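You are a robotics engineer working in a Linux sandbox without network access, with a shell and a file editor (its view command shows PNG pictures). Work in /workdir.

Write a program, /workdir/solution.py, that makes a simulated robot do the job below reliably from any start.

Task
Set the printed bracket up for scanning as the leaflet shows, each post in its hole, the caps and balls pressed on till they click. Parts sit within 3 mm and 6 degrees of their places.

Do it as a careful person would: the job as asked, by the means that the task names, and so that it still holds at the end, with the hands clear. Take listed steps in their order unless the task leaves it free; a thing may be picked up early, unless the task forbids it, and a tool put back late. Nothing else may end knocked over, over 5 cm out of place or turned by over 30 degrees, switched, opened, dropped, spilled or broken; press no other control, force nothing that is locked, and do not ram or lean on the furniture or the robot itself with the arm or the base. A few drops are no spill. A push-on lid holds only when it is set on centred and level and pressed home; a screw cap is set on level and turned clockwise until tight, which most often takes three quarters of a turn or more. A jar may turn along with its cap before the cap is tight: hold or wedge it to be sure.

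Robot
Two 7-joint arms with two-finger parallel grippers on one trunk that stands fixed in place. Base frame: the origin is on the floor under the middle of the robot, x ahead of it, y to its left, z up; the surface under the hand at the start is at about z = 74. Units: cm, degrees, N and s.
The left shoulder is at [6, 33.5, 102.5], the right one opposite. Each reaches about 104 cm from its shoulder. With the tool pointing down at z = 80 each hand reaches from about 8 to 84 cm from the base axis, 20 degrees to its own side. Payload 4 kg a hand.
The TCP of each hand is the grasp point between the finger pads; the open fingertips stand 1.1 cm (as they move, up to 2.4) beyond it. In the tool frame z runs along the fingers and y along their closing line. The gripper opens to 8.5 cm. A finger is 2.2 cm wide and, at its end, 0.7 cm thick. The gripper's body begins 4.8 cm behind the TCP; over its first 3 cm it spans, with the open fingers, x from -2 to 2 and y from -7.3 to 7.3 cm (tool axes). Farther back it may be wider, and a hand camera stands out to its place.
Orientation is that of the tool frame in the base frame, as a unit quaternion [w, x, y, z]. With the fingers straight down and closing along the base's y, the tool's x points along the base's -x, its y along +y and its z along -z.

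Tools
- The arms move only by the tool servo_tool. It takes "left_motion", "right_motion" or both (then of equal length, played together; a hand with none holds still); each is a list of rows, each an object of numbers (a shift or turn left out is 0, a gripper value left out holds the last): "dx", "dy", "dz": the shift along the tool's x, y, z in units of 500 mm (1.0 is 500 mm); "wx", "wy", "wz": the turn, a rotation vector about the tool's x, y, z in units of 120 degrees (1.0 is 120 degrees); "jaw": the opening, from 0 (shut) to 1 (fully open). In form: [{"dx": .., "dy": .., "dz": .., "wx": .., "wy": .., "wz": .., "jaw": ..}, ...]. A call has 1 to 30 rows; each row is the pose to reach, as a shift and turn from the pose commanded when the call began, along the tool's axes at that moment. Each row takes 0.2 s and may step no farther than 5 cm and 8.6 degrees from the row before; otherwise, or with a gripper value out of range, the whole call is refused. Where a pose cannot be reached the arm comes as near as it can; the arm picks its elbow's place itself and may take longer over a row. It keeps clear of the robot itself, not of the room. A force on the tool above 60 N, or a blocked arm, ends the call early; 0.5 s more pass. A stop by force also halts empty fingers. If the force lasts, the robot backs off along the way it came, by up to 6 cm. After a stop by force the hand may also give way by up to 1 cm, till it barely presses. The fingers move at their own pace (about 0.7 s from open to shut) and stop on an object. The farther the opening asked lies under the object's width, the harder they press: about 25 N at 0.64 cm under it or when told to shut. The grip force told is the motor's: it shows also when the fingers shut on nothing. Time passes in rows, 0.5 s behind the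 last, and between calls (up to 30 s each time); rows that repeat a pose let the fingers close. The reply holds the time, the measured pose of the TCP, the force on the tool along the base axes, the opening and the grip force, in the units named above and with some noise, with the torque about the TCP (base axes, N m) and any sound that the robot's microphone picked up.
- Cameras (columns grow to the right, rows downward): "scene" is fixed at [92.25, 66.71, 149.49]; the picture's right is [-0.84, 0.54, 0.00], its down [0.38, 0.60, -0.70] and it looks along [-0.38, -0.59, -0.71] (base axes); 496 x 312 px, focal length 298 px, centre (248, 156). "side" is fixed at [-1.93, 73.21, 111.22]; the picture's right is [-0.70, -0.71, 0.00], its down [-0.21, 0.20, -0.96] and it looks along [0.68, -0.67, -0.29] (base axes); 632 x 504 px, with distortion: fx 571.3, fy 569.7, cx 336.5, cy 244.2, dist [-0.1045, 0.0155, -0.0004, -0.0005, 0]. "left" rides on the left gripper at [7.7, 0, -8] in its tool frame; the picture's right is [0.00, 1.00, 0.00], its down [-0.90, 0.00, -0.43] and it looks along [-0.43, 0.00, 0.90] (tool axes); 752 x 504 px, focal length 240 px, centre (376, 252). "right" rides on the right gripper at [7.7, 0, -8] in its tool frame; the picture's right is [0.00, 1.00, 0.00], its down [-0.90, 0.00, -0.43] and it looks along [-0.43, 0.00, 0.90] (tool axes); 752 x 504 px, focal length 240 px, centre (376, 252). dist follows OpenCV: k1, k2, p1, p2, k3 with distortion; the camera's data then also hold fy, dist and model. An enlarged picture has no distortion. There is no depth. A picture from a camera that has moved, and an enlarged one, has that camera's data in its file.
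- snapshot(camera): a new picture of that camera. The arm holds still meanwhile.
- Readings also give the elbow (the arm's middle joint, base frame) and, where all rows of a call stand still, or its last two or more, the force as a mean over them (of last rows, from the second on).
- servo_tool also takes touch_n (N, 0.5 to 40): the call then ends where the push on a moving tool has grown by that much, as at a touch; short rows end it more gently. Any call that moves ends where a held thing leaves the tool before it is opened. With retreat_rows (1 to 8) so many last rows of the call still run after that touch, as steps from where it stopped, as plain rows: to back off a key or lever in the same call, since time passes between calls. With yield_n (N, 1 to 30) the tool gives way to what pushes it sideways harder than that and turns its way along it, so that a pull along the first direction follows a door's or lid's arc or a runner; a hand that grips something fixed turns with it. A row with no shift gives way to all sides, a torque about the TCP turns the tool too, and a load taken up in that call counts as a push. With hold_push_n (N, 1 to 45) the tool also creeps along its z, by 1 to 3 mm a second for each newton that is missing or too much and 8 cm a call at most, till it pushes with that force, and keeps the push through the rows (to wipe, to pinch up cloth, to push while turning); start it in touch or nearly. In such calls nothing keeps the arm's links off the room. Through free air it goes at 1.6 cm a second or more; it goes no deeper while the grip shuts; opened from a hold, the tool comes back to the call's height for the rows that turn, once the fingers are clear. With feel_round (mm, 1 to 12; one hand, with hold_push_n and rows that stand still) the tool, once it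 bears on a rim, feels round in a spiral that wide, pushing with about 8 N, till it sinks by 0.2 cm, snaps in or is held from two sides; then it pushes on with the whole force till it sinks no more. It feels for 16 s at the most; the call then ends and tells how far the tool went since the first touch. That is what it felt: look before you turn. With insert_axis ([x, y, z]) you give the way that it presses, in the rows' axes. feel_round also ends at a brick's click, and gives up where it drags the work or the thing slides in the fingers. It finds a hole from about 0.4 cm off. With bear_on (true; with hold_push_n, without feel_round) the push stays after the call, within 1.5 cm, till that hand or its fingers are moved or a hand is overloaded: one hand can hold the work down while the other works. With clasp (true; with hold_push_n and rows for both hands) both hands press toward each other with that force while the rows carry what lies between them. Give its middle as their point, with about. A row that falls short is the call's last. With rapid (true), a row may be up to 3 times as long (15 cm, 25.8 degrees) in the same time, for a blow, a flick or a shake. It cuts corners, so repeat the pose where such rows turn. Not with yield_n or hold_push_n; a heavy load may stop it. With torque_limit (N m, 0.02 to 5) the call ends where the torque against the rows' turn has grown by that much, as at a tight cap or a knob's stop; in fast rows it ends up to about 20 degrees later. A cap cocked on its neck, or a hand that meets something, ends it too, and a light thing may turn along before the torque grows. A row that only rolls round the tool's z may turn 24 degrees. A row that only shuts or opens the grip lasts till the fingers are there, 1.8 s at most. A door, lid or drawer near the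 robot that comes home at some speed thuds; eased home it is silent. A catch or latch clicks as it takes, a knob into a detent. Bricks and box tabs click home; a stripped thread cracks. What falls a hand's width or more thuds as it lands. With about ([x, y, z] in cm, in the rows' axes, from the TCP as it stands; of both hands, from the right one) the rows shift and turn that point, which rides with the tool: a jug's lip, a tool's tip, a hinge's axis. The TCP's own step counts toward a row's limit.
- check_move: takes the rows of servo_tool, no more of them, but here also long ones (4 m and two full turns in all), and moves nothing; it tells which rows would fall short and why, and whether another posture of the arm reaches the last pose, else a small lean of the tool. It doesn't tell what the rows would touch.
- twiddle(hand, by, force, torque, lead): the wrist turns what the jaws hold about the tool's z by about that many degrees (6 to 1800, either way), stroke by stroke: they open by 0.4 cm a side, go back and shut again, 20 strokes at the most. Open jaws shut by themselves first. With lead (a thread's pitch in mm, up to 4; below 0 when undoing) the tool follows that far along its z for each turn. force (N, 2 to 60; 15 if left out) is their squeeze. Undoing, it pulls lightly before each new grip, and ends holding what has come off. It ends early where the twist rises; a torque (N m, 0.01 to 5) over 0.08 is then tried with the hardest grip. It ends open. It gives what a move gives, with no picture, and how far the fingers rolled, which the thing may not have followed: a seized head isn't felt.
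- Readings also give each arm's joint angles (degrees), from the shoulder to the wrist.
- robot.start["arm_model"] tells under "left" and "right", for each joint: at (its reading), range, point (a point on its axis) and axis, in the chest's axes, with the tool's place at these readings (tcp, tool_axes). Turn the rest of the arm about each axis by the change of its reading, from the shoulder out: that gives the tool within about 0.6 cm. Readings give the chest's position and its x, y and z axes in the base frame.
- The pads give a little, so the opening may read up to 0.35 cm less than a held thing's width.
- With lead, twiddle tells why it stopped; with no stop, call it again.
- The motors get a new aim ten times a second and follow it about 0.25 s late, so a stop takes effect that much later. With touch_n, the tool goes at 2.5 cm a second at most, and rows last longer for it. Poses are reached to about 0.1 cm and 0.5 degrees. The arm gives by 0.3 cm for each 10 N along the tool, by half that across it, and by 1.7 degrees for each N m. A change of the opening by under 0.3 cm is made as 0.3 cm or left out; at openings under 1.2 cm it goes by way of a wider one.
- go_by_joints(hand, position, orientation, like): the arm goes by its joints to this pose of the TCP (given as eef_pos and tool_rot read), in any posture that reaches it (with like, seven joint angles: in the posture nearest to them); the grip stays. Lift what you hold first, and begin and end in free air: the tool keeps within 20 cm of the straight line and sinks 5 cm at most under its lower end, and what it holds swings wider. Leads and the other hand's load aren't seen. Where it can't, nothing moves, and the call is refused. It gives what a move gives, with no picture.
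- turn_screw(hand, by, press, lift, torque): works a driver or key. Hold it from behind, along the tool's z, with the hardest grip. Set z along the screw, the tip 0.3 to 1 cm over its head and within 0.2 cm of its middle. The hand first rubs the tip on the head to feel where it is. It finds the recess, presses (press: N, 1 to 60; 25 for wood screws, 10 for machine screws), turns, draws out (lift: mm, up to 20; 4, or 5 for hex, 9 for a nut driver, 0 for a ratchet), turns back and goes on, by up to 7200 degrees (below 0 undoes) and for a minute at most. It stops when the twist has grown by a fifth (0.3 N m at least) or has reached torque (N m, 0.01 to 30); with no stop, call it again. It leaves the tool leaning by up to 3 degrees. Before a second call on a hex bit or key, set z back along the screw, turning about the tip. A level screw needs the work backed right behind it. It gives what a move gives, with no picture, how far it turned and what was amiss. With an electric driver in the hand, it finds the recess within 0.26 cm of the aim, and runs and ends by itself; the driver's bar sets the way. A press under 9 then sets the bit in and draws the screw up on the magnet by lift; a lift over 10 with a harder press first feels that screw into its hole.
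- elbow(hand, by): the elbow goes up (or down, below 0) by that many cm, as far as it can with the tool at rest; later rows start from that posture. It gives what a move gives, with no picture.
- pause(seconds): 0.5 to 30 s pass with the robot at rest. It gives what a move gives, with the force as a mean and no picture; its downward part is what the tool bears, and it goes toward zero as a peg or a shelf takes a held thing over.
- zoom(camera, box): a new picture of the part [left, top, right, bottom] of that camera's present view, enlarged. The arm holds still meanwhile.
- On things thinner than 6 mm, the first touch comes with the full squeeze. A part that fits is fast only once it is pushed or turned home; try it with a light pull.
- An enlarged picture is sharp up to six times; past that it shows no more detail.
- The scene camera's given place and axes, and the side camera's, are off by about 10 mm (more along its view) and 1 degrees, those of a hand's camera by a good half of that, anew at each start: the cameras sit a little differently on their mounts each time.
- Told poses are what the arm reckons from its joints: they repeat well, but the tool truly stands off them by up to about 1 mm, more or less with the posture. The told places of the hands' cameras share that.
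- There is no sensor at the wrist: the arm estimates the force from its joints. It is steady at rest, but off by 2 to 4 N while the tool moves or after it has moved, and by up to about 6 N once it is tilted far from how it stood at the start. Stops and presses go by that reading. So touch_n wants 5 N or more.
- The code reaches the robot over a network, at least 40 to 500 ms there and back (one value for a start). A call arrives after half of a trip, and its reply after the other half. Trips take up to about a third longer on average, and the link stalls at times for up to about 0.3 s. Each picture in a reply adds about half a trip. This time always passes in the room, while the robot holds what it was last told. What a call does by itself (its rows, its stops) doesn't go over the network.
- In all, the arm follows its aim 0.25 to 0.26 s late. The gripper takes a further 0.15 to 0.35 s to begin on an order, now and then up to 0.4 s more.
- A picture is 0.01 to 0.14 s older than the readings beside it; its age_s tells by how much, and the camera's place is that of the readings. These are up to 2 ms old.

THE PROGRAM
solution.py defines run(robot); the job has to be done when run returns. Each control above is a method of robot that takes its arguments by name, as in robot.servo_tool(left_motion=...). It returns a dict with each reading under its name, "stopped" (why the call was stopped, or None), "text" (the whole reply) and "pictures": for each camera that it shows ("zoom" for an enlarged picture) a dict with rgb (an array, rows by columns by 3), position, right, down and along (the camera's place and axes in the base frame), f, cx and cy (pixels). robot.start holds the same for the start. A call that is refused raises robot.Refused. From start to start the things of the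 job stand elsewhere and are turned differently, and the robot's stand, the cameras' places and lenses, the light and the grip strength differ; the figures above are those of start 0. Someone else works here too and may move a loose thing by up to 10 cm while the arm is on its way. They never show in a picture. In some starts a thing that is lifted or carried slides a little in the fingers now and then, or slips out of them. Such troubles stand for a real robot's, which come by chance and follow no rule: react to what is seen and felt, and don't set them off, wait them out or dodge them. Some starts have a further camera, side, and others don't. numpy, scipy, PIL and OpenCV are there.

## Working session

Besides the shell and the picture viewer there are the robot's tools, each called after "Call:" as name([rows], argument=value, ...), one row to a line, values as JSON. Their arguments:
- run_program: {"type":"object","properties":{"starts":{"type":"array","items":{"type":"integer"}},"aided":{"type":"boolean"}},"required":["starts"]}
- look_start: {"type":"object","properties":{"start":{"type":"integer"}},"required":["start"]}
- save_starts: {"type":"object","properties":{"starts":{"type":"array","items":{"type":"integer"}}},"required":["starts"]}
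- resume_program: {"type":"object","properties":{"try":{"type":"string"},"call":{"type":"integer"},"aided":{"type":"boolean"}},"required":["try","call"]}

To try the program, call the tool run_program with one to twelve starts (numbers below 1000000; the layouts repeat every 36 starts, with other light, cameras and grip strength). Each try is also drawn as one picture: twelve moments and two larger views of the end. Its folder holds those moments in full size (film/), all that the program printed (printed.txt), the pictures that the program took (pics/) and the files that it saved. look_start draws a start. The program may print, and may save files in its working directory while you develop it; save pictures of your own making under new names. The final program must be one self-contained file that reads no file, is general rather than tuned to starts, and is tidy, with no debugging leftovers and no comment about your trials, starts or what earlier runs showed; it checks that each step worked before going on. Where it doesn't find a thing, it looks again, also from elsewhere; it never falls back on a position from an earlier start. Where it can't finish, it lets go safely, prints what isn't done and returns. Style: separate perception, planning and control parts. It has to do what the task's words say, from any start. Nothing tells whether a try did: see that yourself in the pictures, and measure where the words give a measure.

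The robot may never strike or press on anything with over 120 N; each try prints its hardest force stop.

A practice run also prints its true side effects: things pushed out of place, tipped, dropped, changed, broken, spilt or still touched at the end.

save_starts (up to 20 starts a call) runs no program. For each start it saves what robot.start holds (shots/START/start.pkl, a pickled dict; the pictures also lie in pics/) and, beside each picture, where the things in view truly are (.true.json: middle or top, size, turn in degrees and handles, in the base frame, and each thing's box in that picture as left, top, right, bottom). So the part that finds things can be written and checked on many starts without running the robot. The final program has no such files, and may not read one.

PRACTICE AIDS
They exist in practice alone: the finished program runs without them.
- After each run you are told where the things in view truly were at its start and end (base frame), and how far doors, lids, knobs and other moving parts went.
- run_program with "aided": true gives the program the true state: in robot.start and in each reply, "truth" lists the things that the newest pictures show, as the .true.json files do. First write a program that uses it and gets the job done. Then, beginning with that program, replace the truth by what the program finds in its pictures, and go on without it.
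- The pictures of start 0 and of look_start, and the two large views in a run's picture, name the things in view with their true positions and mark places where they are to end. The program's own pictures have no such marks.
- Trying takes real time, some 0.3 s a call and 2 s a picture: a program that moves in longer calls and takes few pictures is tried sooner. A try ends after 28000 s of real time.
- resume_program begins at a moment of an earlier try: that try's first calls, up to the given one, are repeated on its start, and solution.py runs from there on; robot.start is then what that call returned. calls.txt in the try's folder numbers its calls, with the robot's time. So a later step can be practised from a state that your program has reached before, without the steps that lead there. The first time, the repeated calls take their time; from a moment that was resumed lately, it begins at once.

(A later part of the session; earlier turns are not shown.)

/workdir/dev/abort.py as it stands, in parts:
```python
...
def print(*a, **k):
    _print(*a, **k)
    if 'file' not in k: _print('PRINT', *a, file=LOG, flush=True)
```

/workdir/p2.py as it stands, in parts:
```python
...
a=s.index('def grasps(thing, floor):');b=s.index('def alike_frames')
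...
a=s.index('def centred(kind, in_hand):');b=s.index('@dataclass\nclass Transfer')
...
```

```bash
cd /workdir && diff -ru src_033 src | head -400
```

```text
diff -ru src_033/b_things.py src/b_things.py
--- src_033/b_things.py	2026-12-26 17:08:38.511765550 +0000
+++ src/b_things.py	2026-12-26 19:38:14.437932313 +0000
@@ -229,6 +229,7 @@
 BALL = Kind('ball', 'white',
             [lathe('steel', (0.905, 0), (0.905, 0.94), (0.85, 1.0)),
              lathe('white', *[(1.406 * np.sin(a), 2.19 - 1.406 * np.cos(a)) for a in np.linspace(0.55, 3.1, 16)])],
+            [Mark('any', circle(0.4), hole=True, facing=-1), Mark('any', circle(0.87), facing=-1)],
             heart=(0, 0, 2.19), tilts=(76.4, 0), width=2.8, grips=[(0, 0, 2.19)], entry=0.9, clicks=True)
 
 
diff -ru src_033/c_view.py src/c_view.py
--- src_033/c_view.py	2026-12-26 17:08:38.511718810 +0000
+++ src/c_view.py	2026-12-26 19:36:18.597119678 +0000
@@ -10,18 +10,25 @@
     return np.clip((value - zero) / (one - zero), 0, 1)
 
 
+def blur(image, width):
+    return cv2.GaussianBlur(image, (0, 0), width)
+
+
 def sample(image, pixels):
     """Bilinear look-up at an array of (column, row) places."""
     grid = np.ascontiguousarray(pixels, np.float32).reshape(len(pixels), -1, 2)
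     values = cv2.remap(image, grid, None, cv2.INTER_LINEAR, borderMode=cv2.BORDER_REPLICATE)
-    return values.reshape(pixels.shape[:-1] + image.shape[2:])
+    return values.reshape(pixels.shape[:-1] + image.shape[2:]).astype(np.float32, copy=False)
 
 
 class View:
-    """A hand camera's picture, with the tool's pose and the camera's mount on the tool."""
+    """A hand camera's picture, with the tool's pose and the camera's mount on the tool.
+
+    What is worked out from the picture takes much memory, so only the latest few results are kept.
+    """
 
     def __init__(self, picture, tool, opening, mount, table_colour):
-        self.rgb = np.asarray(picture['rgb'], np.float32)
+        self.rgb = np.asarray(picture['rgb'], np.uint8)
         self.focal = picture['f']
         self.middle = np.array([picture['cx'], picture['cy']]) - 0.5
         self.size = np.array(self.rgb.shape[1::-1])
@@ -29,7 +36,6 @@
         self.frame = tool @ mount
         self.hand = [Thing(hand_in_view(round(opening, 1)), tool)]
         self.table_colour = table_colour
-        self._maps = {}
 
     @property
     def eye(self):
@@ -46,41 +52,41 @@
         """Pixels to a cm at that point."""
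         return self.focal / max((point - self.eye) @ self.frame[:3, 2], 1.0)
 
-    @cached_property
+    @property
+    @lru_cache(maxsize=4)
     def smooth(self):
-        return cv2.GaussianBlur(self.rgb, (0, 0), 0.8)
+        return blur(self.rgb.astype(np.float32), 0.8)
 
-    @cached_property
+    @property
+    @lru_cache(maxsize=4)
     def tints(self):
         """Lightness, redness and blueness as logarithms, each against the bare table nearby."""
-        log = np.log((self.smooth + 6) / (self.table_colour + 6)).astype(np.float32)
-        light, red, blue = log[..., 1], log[..., 0] - log[..., 1], log[..., 2] - log[..., 1]
+        red, light, blue = cv2.split(np.log((self.smooth + 6) / (self.table_colour + 6), dtype=np.float32))
+        red, blue = red - light, blue - light
         bare = ((np.abs(red) < 0.05) & (np.abs(blue) < 0.07) & (light > -0.8)).astype(np.float32)
-        total, weight = (cv2.GaussianBlur(cv2.resize(a, (47, 32), interpolation=cv2.INTER_AREA), (0, 0), 3)
-                         for a in (light * bare, bare))
+        total, weight = (blur(cv2.resize(a, (47, 32), interpolation=cv2.INTER_AREA), 3) for a in (light * bare, bare))
         return light - cv2.resize(total / (weight + 0.05), tuple(map(int, self.size))), red, blue
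 
+    @lru_cache(maxsize=18)
     def likeness(self, material):
         """How much each pixel looks like the material, from 0 to 1."""
-        if material not in self._maps:
-            light, red, blue = self.tints
-            cool = blue - red
-            plain = ramp(cool, 0.6, 0.45) * ramp(np.abs(red), 0.35, 0.22) * ramp(blue, -0.3, -0.15)
-            rules = {
-                'blue': lambda: ramp(cool, 0.45, 0.75) * ramp(blue, 0.1, 0.3),
-                'green': lambda: ramp(red, -0.22, -0.45) * ramp(blue, 0.15, 0.0),
-                'red': lambda: ramp(red, 0.3, 0.55) * ramp(blue, -0.5, -0.25),
-                'amber': lambda: ramp(blue, -0.17, -0.4) * ramp(red, -0.12, -0.02),
-                'dark': lambda: ramp(light - cool, -0.6, -0.95) * plain,
-                'white': lambda: ramp(cool + 0.3 * light, 0.08, 0.2) * ramp(light, -0.25, 0.0) * plain,
-                'steel': lambda: ramp(cool, 0.05, 0.14) * ramp(light, -0.85, -0.55) * plain,
-                'grey': lambda: ramp(cool, 0.1, 0.22) * plain,
-                'table': lambda: ramp(abs(cool), 0.16, 0.09) * ramp(abs(red), 0.12, 0.07) * ramp(light, -1.1, -0.8),
-                'ring': lambda: 2.5 * light,
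-                'any': lambda: np.zeros_like(light),
-            }
-            self._maps[material] = rules[material]().astype(np.float32)
-        return self._maps[material]
+        light, red, blue = self.tints
+        cool = blue - red
+        plain = ramp(cool, 0.6, 0.45) * ramp(np.abs(red), 0.35, 0.22) * ramp(blue, -0.3, -0.15)
+        rules = {
+            'blue': lambda: ramp(cool, 0.45, 0.75) * ramp(blue, 0.1, 0.3),
+            'green': lambda: ramp(red, -0.22, -0.45) * ramp(blue, 0.15, 0.0),
+            'red': lambda: ramp(red, 0.3, 0.55) * ramp(blue, -0.5, -0.25),
+            'amber': lambda: ramp(blue, -0.17, -0.4) * ramp(red, -0.12, -0.02),
+            'dark': lambda: ramp(light - cool, -0.6, -0.95) * plain,
+            'white': lambda: ramp(cool + 0.3 * light, 0.08, 0.2) * ramp(light, -0.25, 0.0) * plain,
+            'steel': lambda: ramp(cool, 0.05, 0.14) * ramp(light, -0.85, -0.55) * plain,
+            'grey': lambda: ramp(cool, 0.1, 0.22) * plain,
+            'table': lambda: ramp(abs(cool), 0.16, 0.09) * ramp(abs(red), 0.12, 0.07) * ramp(light, -1.1, -0.8),
+            'ring': lambda: 2.5 * light,
+            'any': lambda: np.zeros_like(light),
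+        }
+        return rules[material]()
 
     def over(self, area):
         """A mask that is 1 where the picture has this rectangle of the table's plane for its background."""
@@ -100,7 +106,7 @@
                 if ((points - self.eye) @ self.frame[:3, 2]).max() > 1:
                     pixels = np.clip(self.project(points), -30000, 30000)
                     cv2.fillConvexPoly(mask, cv2.convexHull(np.round(pixels).astype(np.int32)), 0)
-        return cv2.erode(mask, np.ones((5, 5), np.uint8), borderValue=0).astype(np.float32)
+        return cv2.erode(mask, np.ones((5, 5), np.uint8), borderValue=0)
 
 
 @dataclass
diff -ru src_033/d_search.py src/d_search.py
--- src_033/d_search.py	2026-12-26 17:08:38.511698160 +0000
+++ src/d_search.py	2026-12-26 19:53:22.760640313 +0000
@@ -79,10 +79,6 @@
     return middle + np.array([[-1], [1]]) * (TABLE_SIZE / 2 - 1.5)
 
 
-def blur(image, width):
-    return cv2.GaussianBlur(image, (0, 0), width)
-
-
 def yaws_of(kind, tilt):
     if kind is LEAFLET:
         return np.arange(-15, 16, 3)
@@ -127,10 +123,37 @@
     return in_sight and has_hole != (cap.tilt > 90)
 
 
+def points_borne_out(thing, view, blockers):
+    """For each point of a thing's outlines in a close view, whether the picture has an edge there."""
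+    edges = visible_edges(thing, view, [*blockers, *view.hand])
+    if not len(edges.points):
+        return np.zeros(1, bool)
+    goal, weight = match_edges(view, edges, thing.frame, 3)
+    miss = np.sum(view.project(apply(thing.frame, edges.points)) * edges.normals, axis=1) - goal
+    return (weight > 0.1) & (np.abs(miss) < 0.045 * view.scale(thing.centre))
+
+
+def aim_collar(ball, view, blockers):
+    """A ball can rest with its collar any way: the ball, turned if a close view plainly shows the collar elsewhere."""
+    def evidence(option):
+        return np.sum(points_borne_out(option, view, blockers) - 0.5) + 25 * (option is ball)
+
+    if points_borne_out(ball, view, blockers).mean() > 0.88:
+        return ball
+    upright = Thing(BALL, pose(ball.centre - BALL.heart))
+    starts = [upright.turned(Y, tilt).turned(Z, yaw) for tilt in range(60, 181, 15)
+              for yaw in np.linspace(0, 360, int(24 * np.sin(np.radians(tilt))) + 1, endpoint=False)]
+    fits = [fit(start, [view], np.eye(3), [0.03, 0.03, 0.03, 8, 8, 8], 16, blockers)[0] for start in starts]
+    others = [other for other in fits if angle_between(other.frame[:3, 2], ball.frame[:3, 2]) > 20]
+    return max([ball, *others], key=evidence)
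+
+
 def right_way_round(thing, view, blockers):
-    """A standing cap or a lying part, turned end for end if a close view bears that out better."""
+    """A ball, a standing cap or a lying part, turned round if a close view bears that out better."""
     if thing.kind.period or view.scale(thing.centre) < 30:
         return thing
+    if thing.kind is BALL:
+        return aim_collar(thing, view, blockers)
     if abs(thing.tilt - 90) < 10:
         fits = [settle(start, [view], blockers) for start in (thing, thing.end_for_end())]
         return fits[1][0] if fits[1][1] > fits[0][1] + 0.02 else thing
@@ -419,7 +442,8 @@
         fits.append(fitted(held.end_for_end()))
     fits += [fitted(Thing(kind, frame), (0.1, 0.1, 0.3, 1, 5, 3))
              for frame in (slid, shifted(held.frame, -0.4 * Z), shifted(held.frame, -0.8 * Z))]
-    return first_unless_bettered(fits, 0.2)
+    thing = first_unless_bettered(fits, 0.2)
+    return aim_collar(thing, view, blockers) if thing and kind is BALL else thing
 
 
 def find_plate_nearby(world, view, held=()):
```

```bash
cd /workdir && sed -n 1,480p solution.py
```

```text
"""Set a printed bracket up on a hole plate for scanning, as its leaflet shows.

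The hand cameras are calibrated on the plate's holes, and every thing is found by
fitting its outlines to the pictures. Each part is then taken, lined up over its
seat, pushed in and looked at; after a setback it is found again and tried anew.

The file has six parts: geometry, the things of the job, perception, planning,
control and the job itself. Lengths are in cm, angles in degrees, forces in N.
A pose is a 4 x 4 matrix in the robot's base frame.
"""
from dataclasses import dataclass, field
from functools import cached_property, lru_cache
from itertools import product

import cv2
import numpy as np
from scipy.optimize import least_squares
from scipy.spatial import ConvexHull, KDTree
from scipy.spatial.transform import Rotation

# =============================================================================
# Geometry
# =============================================================================

X, Y, Z = np.eye(3)
DOWN = np.diag([-1.0, 1.0, -1.0])


def unit(v):
    return v / np.maximum(np.linalg.norm(v, axis=-1, keepdims=True), 1e-12)


def turn(axis, degrees):
    """Rotation matrix about an axis; an array of angles gives an array of matrices."""
    angle = np.radians(np.asarray(degrees, float))[..., None, None]
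    x, y, z = unit(np.asarray(axis, float))
    k = np.array([[0, -z, y], [z, 0, -x], [-y, x, 0]])
    return np.eye(3) + np.sin(angle) * k + (1 - np.cos(angle)) * (k @ k)


def from_rotvec(degrees):
    return Rotation.from_rotvec(degrees, degrees=True).as_matrix()


def to_rotvec(matrix):
    return Rotation.from_matrix(matrix).as_rotvec(degrees=True)


def pose(position=(0, 0, 0), rotation=np.eye(3)):
    position, rotation = np.asarray(position, float), np.asarray(rotation, float)
    out = np.zeros(np.broadcast_shapes(position.shape[:-1], rotation.shape[:-2]) + (4, 4))
    out[..., :3, :3], out[..., :3, 3], out[..., 3, 3] = rotation, position, 1
    return out


def nudge(six):
    """The small pose made of a shift and a rotation vector."""
    return pose(six[:3], from_rotvec(six[3:6]))


def inverse(frame):
    back = np.swapaxes(frame[..., :3, :3], -1, -2)
    return pose(-(back @ frame[..., :3, 3:])[..., 0], back)


def apply(frame, points):
    return np.asarray(points, float) @ frame[:3, :3].T + frame[:3, 3]


def lowest(frames, points):
    """The height of the lowest of the points, in one frame or in each of many."""
    return (frames[..., 2, :3] @ np.transpose(points)).min(-1) + frames[..., 2, 3]


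def shifted(frame, shift):
    out = np.array(frame)
    out[..., :3, 3] += shift
    return out


def at_height(frame, height):
    return shifted(frame, (height - frame[2, 3]) * Z)


def angle_between(a, b):
    return np.degrees(np.arccos(np.clip(np.sum(unit(a) * unit(b), axis=-1), -1, 1)))


def heading(v):
    return np.degrees(np.arctan2(v[..., 1], v[..., 0]))


def wrap(degrees):
    return (degrees + 180) % 360 - 180


def swing(a, b):
    """The least rotation that takes direction a to direction b."""
    axis = np.cross(a, b)
    return turn(axis if np.linalg.norm(axis) > 1e-9 else np.cross(a, [0.3, 0.5, 0.8]), angle_between(a, b))


def tool_axes(yaw, pitch=0.0, roll=0.0):
    """Fingers down; at yaw 0 the camera is on the robot's side, and pitch lowers the camera."""
    return turn(Z, yaw) @ DOWN @ turn(Y, -np.asarray(pitch)) @ turn(X, roll)


def circle(radius, z=0.0, centre=(0, 0), count=32):
    a = np.linspace(0, 2 * np.pi, count, endpoint=False)
    return np.stack([centre[0] + radius * np.cos(a), centre[1] + radius * np.sin(a), np.full(count, z)], 1)


# =============================================================================
# The things of the job
# =============================================================================

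TABLE_Z = 74.0
TABLE_SIZE = np.array([86.0, 140.0])
WITHIN_TABLE = np.array([(30.0, -58.0), (98.0, 58.0)])   # an area that the table top covers wherever the robot stands
PITCH = 4.2
RACK_PITCH = 4.6
PEG_LENGTH = 1.2
JAW_SPAN = 8.52
SIDES = {'left': 1, 'right': -1}


@dataclass(eq=False)
class Piece:
    """A convex piece of one material."""
    material: str
    corners: np.ndarray

    @cached_property
    def hull(self):
        return ConvexHull(self.corners)

    @cached_property
    def planes(self):
        return np.unique(self.hull.equations.round(5), axis=0)


@dataclass(eq=False)
class Mark:
    """An outline on a level face; its material lies inside it, or outside if it is a hole."""
    material: str
    outline: np.ndarray
    hole: bool = False
    facing: int = 1   # -1 on the underside


@dataclass(eq=False)
class Kind:
    """A kind of thing. Its z axis is up as it stands in the fixture."""
    name: str
    material: str
    pieces: list
    marks: list = field(default_factory=list)
    heart: tuple = (0, 0, 0)   # a point amid its main material
    period: float = 0          # the turn about z after which it looks the same; 0 if it is round
    tilts: tuple = (0,)        # the tilts at which it can rest on a level top
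    tipping: tuple = (0, 0)    # how far past the first two of these it may be let go and still fall back
    holes: tuple = ()          # the mouths of the holes that take pegs
    has_peg: bool = False
    width: float = 0.0         # between the fingers
    waist: tuple = (0, 0)      # the heights between which it is a cylinder of that width
    grips: tuple = ()          # the points that the middle of the pads should take
    finger_floor: float = -9   # the fingertips stay above this height
    entry: float = 0.0         # how far it goes down from first meeting its seat
    clicks: bool = False

    @cached_property
    def corners(self):
        return np.concatenate([piece.corners for piece in self.pieces])

    @cached_property
    def radius(self):
        return np.linalg.norm(self.corners - self.heart, axis=1).max()

    @cached_property
    def length(self):
        return self.corners[:, 2].max()

    @cached_property
    def core(self):
        """Points a millimetre apart on the axis of its waist."""
        return np.reshape([(*self.heart[:2], z) for z in np.arange(*self.waist, 0.1)], (-1, 3))

    @cached_property
    def skin(self):
        """Points spread over the surface, for telling how near the hand comes."""
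        step = np.clip(self.radius / 16, 0.35, 1.2)
        points = [self.corners]
        for piece in self.pieces:
            for a, b, c in piece.corners[piece.hull.simplices]:
                count = int(max(np.linalg.norm(b - a), np.linalg.norm(c - a), np.linalg.norm(c - b)) / step) + 1
                u, v = np.array(np.tril_indices(count + 1))[..., None] / count
                points.append(a + u * (b - a) + v * (c - b))
        points = np.concatenate(points)
        return points[np.unique(np.round(points / step), axis=0, return_index=True)[1]]

    def resting(self, tilt):
        """Its frame as it rests at that tilt on the plane z = 0, with its heart over the origin."""
        frame = pose(rotation=turn(Y, tilt)) @ pose(-np.array(self.heart))
        return shifted(frame, -Z * lowest(frame, self.corners))

    def width_as_held(self, in_hand):
        """Its width between the fingers when it has this frame in the tool's."""
        return self.length if abs(in_hand[1, 2]) > 0.7 else self.width


@dataclass(eq=False)
class Thing:
    kind: Kind
    frame: np.ndarray
    astray: bool = False   # whether it has fallen somewhere and may be hard to get at

    @property
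    def centre(self):
        return apply(self.frame, self.kind.heart)

    @property
    def tilt(self):
        return angle_between(self.frame[:3, 2], Z)

    @property
    def skin(self):
        return apply(self.frame, self.kind.skin)

    def overlaps(self, other):
        """Whether it takes up the same room as another thing of its kind."""
        if other.kind is not self.kind:
            return False
        own, others = (apply(thing.frame, [self.kind.heart, *self.kind.core]) for thing in (self, other))
        return np.linalg.norm(own[:, None] - others, axis=2).min() < 0.7 * self.kind.width

    def turned(self, axis, degrees):
        """The same thing, turned about an axis through its heart."""
        return Thing(self.kind, pose(self.centre, turn(axis, degrees)) @ shifted(self.frame, -self.centre))

    def end_for_end(self):
        return self.turned(self.frame[:3, 1], 180)


def nearest_alike(kind, goal, frame):
    """The frame that is alike to the goal and turned least from the given one."""
    spin = heading((goal[:3, :3].T @ swing(frame[:3, 2], goal[:3, 2]) @ frame[:3, 0]))
    return goal @ pose(rotation=turn(Z, kind.period * np.round(spin / kind.period) if kind.period else spin))


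def difference(kind, a, b):
    """The distance and the angle between two frames of a part, leaving out turns that do not show."""
    b = nearest_alike(kind, b, a)
    shift, spin = apply(a, kind.heart) - apply(b, kind.heart), to_rotvec(a[:3, :3].T @ b[:3, :3])
    return np.linalg.norm(shift), np.linalg.norm(spin)


# ---- the shapes of the things

def lathe(material, *profile, centre=(0, 0)):
    """A turned piece with this profile of (radius, height) pairs."""
    return Piece(material, np.concatenate([circle(r, z, centre) for r, z in profile]))


def box(material, low, high):
    return Piece(material, np.array(np.meshgrid(*zip(low, high)), float).reshape(3, -1).T)


def lattice(columns, rows, pitch, z):
    return [((i - (columns - 1) / 2) * pitch, (j - (rows - 1) / 2) * pitch, z)
            for j in range(rows) for i in range(columns)]


def peg(material):
    return lathe(material, (0.4, 0), (0.5, 0.1), (0.5, PEG_LENGTH))


def stem(name, material, length, lying):
    top = length - 0.9
    return Kind(name, material,
                [peg('steel'), lathe(material, (1.0, 1.2), (1.0, 1.48)), lathe(material, (0.65, 1.48), (0.65, top)),
                 lathe('steel', (0.35, top), (0.35, length - 0.11), (0.25, length))],
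                heart=(0, 0, max(2.9, top - 3)), tilts=(0, lying), has_peg=True, width=1.3, waist=(2, top),
                grips=[(0, 0, max(3.1, top - 3))], finger_floor=1.9, entry=PEG_LENGTH)


def rack(name, columns, rows):
    x, y = columns * RACK_PITCH / 2, rows * RACK_PITCH / 2
    holes = lattice(columns, rows, RACK_PITCH, 1.8)
    return Kind(name, 'dark', [box('dark', (-x, -y, 0), (x, y, 1.8))],
                [Mark('any', circle(0.6, 1.8, hole), hole=True) for hole in holes],
                heart=(0, 0, 1.8), period=180, holes=holes)


HOLES = lattice(5, 4, PITCH, 0)
STRIPE = np.array([(-10, -8.9, 0), (10, -8.9, 0), (10, -8.1, 0), (-10, -8.1, 0)])
FEET = [(-PITCH, 0), (PITCH, 0), (0, 2 * PITCH)]
BOSS = (0, 0.7)

PLATE = Kind('hole plate', 'grey',
             [box('grey', (-11.2, -9.2, -0.05), (11.2, 9.2, 0)), box('any', (-11.2, -9.2, -2), (11.2, 9.2, -0.05))],
             [Mark('ring', circle(radius, 0, hole), hole=radius < 0.7) for hole in HOLES for radius in (0.86, 0.652)]
             + [Mark('amber', STRIPE)],
             period=360, holes=HOLES)
LEAFLET = Kind('leaflet', 'white', [Piece('white', box('white', (0, -21, 0), (0.2, 21, 30.9)).corners @ turn(Y, 30).T)],
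               heart=(2.5, 0, 4.3), period=360)
WIDE_RACK = rack('wide rack', 3, 2)
LONG_RACK = rack('long rack', 4, 1)
REST_POST = Kind('rest post', 'blue',
                 [peg('steel'), lathe('blue', (1.1, 1.2), (1.1, 2.92), (1.01, 3.0)),
                  lathe('steel', (0.4, 3.0), (0.4, 4.0), (0.22, 4.2))],
                 heart=(0, 0, 2.1), tilts=(0, 90), has_peg=True, width=2.2, waist=(1.2, 2.9),
                 grips=[(0, 0, 2.2)], finger_floor=1.55, entry=PEG_LENGTH)
CLAMP_POST = Kind('clamp post', 'amber',
                  [peg('amber'), lathe('amber', (0.895, 1.2), (0.895, 3.76), (0.86, 3.8)),
                   lathe('amber', (0.4, 3.8), (0.4, 5.73), (0.28, 5.85))],
                  heart=(0, 0, 2.5), tilts=(0, 90), has_peg=True, width=1.8, waist=(1.2, 3.8),
                  grips=[(0, 0, 2.7)], finger_floor=1.6, entry=PEG_LENGTH)
BRACKET = Kind('bracket', 'amber',
               [Piece('amber', np.concatenate([circle(1.15, z, end) for z in (0, 0.8) for end in (BOSS, foot)]))
                for foot in FEET] + [lathe('amber', (2.11, 0), (2.11, 0.8), centre=BOSS),
                                     lathe('amber', (2.0, 0.8), (2.0, 3.29), (1.89, 3.4), centre=BOSS)],
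               [Mark('any', circle(0.46, 0.8, foot), hole=True) for foot in FEET],
               heart=(*BOSS, 0.8), period=360, width=4.0, waist=(1.0, 3.3),
               grips=[(*BOSS, 2.4)], finger_floor=1.3, entry=1.2)
STRAP = Kind('strap', 'red', [box('red', (-5.59, -1, 0), (5.59, 1, 1))],
             [Mark('any', circle(0.49, 1, (x, 0)), hole=True) for x in (-PITCH, PITCH)],
             heart=(0, 0, 0.5), period=180, width=2.0,
             grips=[(x, 0, 0.5) for x in (-4.2, -3.6, 0, 3.6, 4.2)], entry=2.1)
CAP = Kind('cap', 'dark', [lathe('dark', (1.12, 0), (1.12, 1.34), (0.9, 1.58))],
           [Mark('ring', circle(0.47), hole=True, facing=-1)],
           heart=(0, 0, 0.8), tilts=(0, 90, 180), tipping=(35, 15), width=2.2, waist=(0, 1.35),
           grips=[(0, 0, 0.8)], finger_floor=0.3, entry=1.1, clicks=True)
DRUM = Kind('target drum', 'dark', [peg('steel'), lathe('dark', (1.5, 1.2), (1.5, 3.68), (1.38, 3.81))],
            [Mark('white', circle(0.9, 3.81)), Mark('white', circle(0.35, 3.81), hole=True)],
            heart=(0, 0, 2.0), tilts=(0, 90, 180), has_peg=True, width=3.0, waist=(1.2, 3.7),
            grips=[(0, 0, 2.6)], finger_floor=1.6, entry=PEG_LENGTH)
SHORT_STEM = stem('short stem', 'green', 5.1, 97)
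LONG_STEM = stem('long stem', 'dark', 9.3, 93)
BALL = Kind('ball', 'white',
            [lathe('steel', (0.905, 0), (0.905, 0.94), (0.85, 1.0)),
             lathe('white', *[(1.406 * np.sin(a), 2.19 - 1.406 * np.cos(a)) for a in np.linspace(0.55, 3.1, 16)])],
            [Mark('any', circle(0.4), hole=True, facing=-1), Mark('any', circle(0.87), facing=-1)],
            heart=(0, 0, 2.19), tilts=(76.4, 0), width=2.8, grips=[(0, 0, 2.19)], entry=0.9, clicks=True)


# ---- what the leaflet shows

@dataclass(eq=False)
class Seat:
    """A part's place: the column and row of the holes under it, and its foot's height over the plate."""
    kind: Kind
    column: float
    row: float
    height: float = -PEG_LENGTH

    def frame(self, plate):
        return plate.frame @ pose((self.column * PITCH, self.row * PITCH, self.height))


LEAFLET_STEPS = {   # step 1 is the bare plate, with its stripe along the lowest row
    2: [Seat(REST_POST, -1, -0.5), Seat(REST_POST, 1, -0.5), Seat(REST_POST, 0, 1.5)],
    3: [Seat(CLAMP_POST, -1, 0.5), Seat(CLAMP_POST, 1, 0.5)],
    4: [Seat(BRACKET, 0, -0.5, 1.8)],
    5: [Seat(STRAP, 0, 0.5, 2.6)],
    6: [Seat(CAP, -1, 0.5, 3.6), Seat(CAP, 1, 0.5, 3.6)],
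    7: [Seat(DRUM, 2, 1.5)],
    8: [Seat(SHORT_STEM, -1, -1.5), Seat(LONG_STEM, 2, -0.5), Seat(LONG_STEM, -2, 1.5)],
    9: [Seat(BALL, -1, -1.5, 3.0), Seat(BALL, 2, -0.5, 7.2), Seat(BALL, -2, 1.5, 7.2)],
}
SEATS = [seat for step in LEAFLET_STEPS.values() for seat in step]
SURROUNDINGS = (PLATE, LEAFLET, WIDE_RACK, LONG_RACK)
PARTS = (BRACKET, STRAP, REST_POST, SHORT_STEM, CLAMP_POST, LONG_STEM, DRUM, CAP, BALL)


# ---- the shape of the hand

def fingertip(opening):
    """How far the fingertips stand beyond the TCP."""
    return np.sqrt(5.715 ** 2 - (3.757 - (8.5 - opening) / 2) ** 2) - 3.29


def finger_boxes(opening):
    """The pads, their backs and the knuckles as (low, high) corners in the tool frame."""
    tip, y = fingertip(opening), opening / 2
    one = np.array([[(-1.1, y, tip - 3.75), (1.1, y + 0.7, tip)],
                    [(-0.75, y + 0.7, tip - 3.75), (0.75, y + 1.3, tip - 0.6)],
                    [(-1.4, y, tip - 5.5), (1.4, y + 3.2, tip - 3.8)]])
    return np.concatenate([one, np.sort(one * [1, -1, 1], axis=1)])


BODY_BOXES = np.array([[(-2, -6.7, -8), (2, 6.7, -5)],          # linkage
                       [(-3, -4.3, -12), (3, 4.3, -4.8)],       # palm
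                       [(-5.4, -2.5, -12), (-3, 2.5, -7.7)],    # cable block
                       [(3, -1.6, -11.2), (9.7, 1.6, -7.7)],    # camera
                       [(3, -5, -17), (8, 5, -13)],             # vision module
                       [(-4.5, -4.5, -36), (4.5, 4.5, -9.5)]])  # wrist


@lru_cache(maxsize=None)
def hand_in_view(opening):
    """The parts of the gripper that its own camera sees."""
    pieces = [box('dark', low, high) for low, high in finger_boxes(opening)]
    root = box('dark', (-2, 0.6, -9), (2, 5.5, -7)).corners
    links = [Piece('dark', np.concatenate([pieces[i].corners, root * [1, side, 1]]))
             for i, side in ((2, 1), (5, -1))]
    return Kind('hand', 'dark', pieces + links + [box('dark', (-3.7, -2, -12), (3.7, 2, -6))])


# =============================================================================
# Perception
# =============================================================================

# ---- pictures, and fitting outlines to them

def ramp(value, zero, one):
    return np.clip((value - zero) / (one - zero), 0, 1)


def blur(image, width):
    return cv2.GaussianBlur(image, (0, 0), width)


def sample(image, pixels):
    """Bilinear look-up at an array of (column, row) places."""
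    grid = np.ascontiguousarray(pixels, np.float32).reshape(len(pixels), -1, 2)
    values = cv2.remap(image, grid, None, cv2.INTER_LINEAR, borderMode=cv2.BORDER_REPLICATE)
    return values.reshape(pixels.shape[:-1] + image.shape[2:]).astype(np.float32, copy=False)


class View:
    """A hand camera's picture, with the tool's pose and the camera's mount on the tool.

    What is worked out from the picture takes much memory, so only the latest few results are kept.
    """

    def __init__(self, picture, tool, opening, mount, table_colour):
        self.rgb = np.asarray(picture['rgb'], np.uint8)
        self.focal = picture['f']
        self.middle = np.array([picture['cx'], picture['cy']]) - 0.5
        self.size = np.array(self.rgb.shape[1::-1])
        self.tool = tool
        self.frame = tool @ mount
        self.hand = [Thing(hand_in_view(round(opening, 1)), tool)]
        self.table_colour = table_colour

    @property
    def eye(self):
        return self.frame[:3, 3]

    def project(self, points):
        local = (points - self.eye) @ self.frame[:3, :3]
        return local[..., :2] / np.maximum(local[..., 2:], 0.3) * self.focal + self.middle

    def contains(self, pixels, border):
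        return np.all((pixels > border) & (pixels < self.size - 1 - border), axis=-1)

    def scale(self, point):
        """Pixels to a cm at that point."""
        return self.focal / max((point - self.eye) @ self.frame[:3, 2], 1.0)

    @property
    @lru_cache(maxsize=4)
    def smooth(self):
        return blur(self.rgb.astype(np.float32), 0.8)

    @property
    @lru_cache(maxsize=4)
    def tints(self):
        """Lightness, redness and blueness as logarithms, each against the bare table nearby."""
        red, light, blue = cv2.split(np.log((self.smooth + 6) / (self.table_colour + 6), dtype=np.float32))
        red, blue = red - light, blue - light
        bare = ((np.abs(red) < 0.05) & (np.abs(blue) < 0.07) & (light > -0.8)).astype(np.float32)
        total, weight = (blur(cv2.resize(a, (47, 32), interpolation=cv2.INTER_AREA), 3) for a in (light * bare, bare))
        return light - cv2.resize(total / (weight + 0.05), tuple(map(int, self.size))), red, blue

    @lru_cache(maxsize=18)
    def likeness(self, material):
        """How much each pixel looks like the material, from 0 to 1."""
        light, red, blue = self.tints
        cool = blue - red
```

```bash
cd /workdir && cat > unused.py <<'E'
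import ast,re,collections
s=open('solution.py').read()
t=ast.parse(s)
names=[]
for n in ast.walk(t):
    if isinstance(n,(ast.FunctionDef,ast.ClassDef)): names.append(n.name)
    if isinstance(n,(ast.Import,ast.ImportFrom)): names+= [a.asname or a.name for a in n.names]
for n in t.body:
    if isinstance(n,ast.Assign):
        for x in ast.walk(n):
            if isinstance(x,ast.Name) and isinstance(x.ctx,ast.Store): names.append(x.id)
for n in set(names):
    if len(re.findall(r'\b'+re.escape(n)+r'\b',s))<2: print('unused',n)
E
python unused.py; grep -nE "open\(|pickle|truth|imwrite|\.save|sleep|start [0-9]|trial|debug" solution.py; grep -n "print(" solution.py
```

```text
unused __getitem__
2148:                print(f'Setback: {trouble}.')
2165:                    print(f'Not done: step {number}, a {seat.kind.name} is not on its seat.')
2167:                    print(f'Not sure: step {number}, a {seat.kind.name} was pressed on, but no click was heard.')
2168:        print(f'{len(self.world.seated)} of {len(SEATS)} parts are on their seats.')
```

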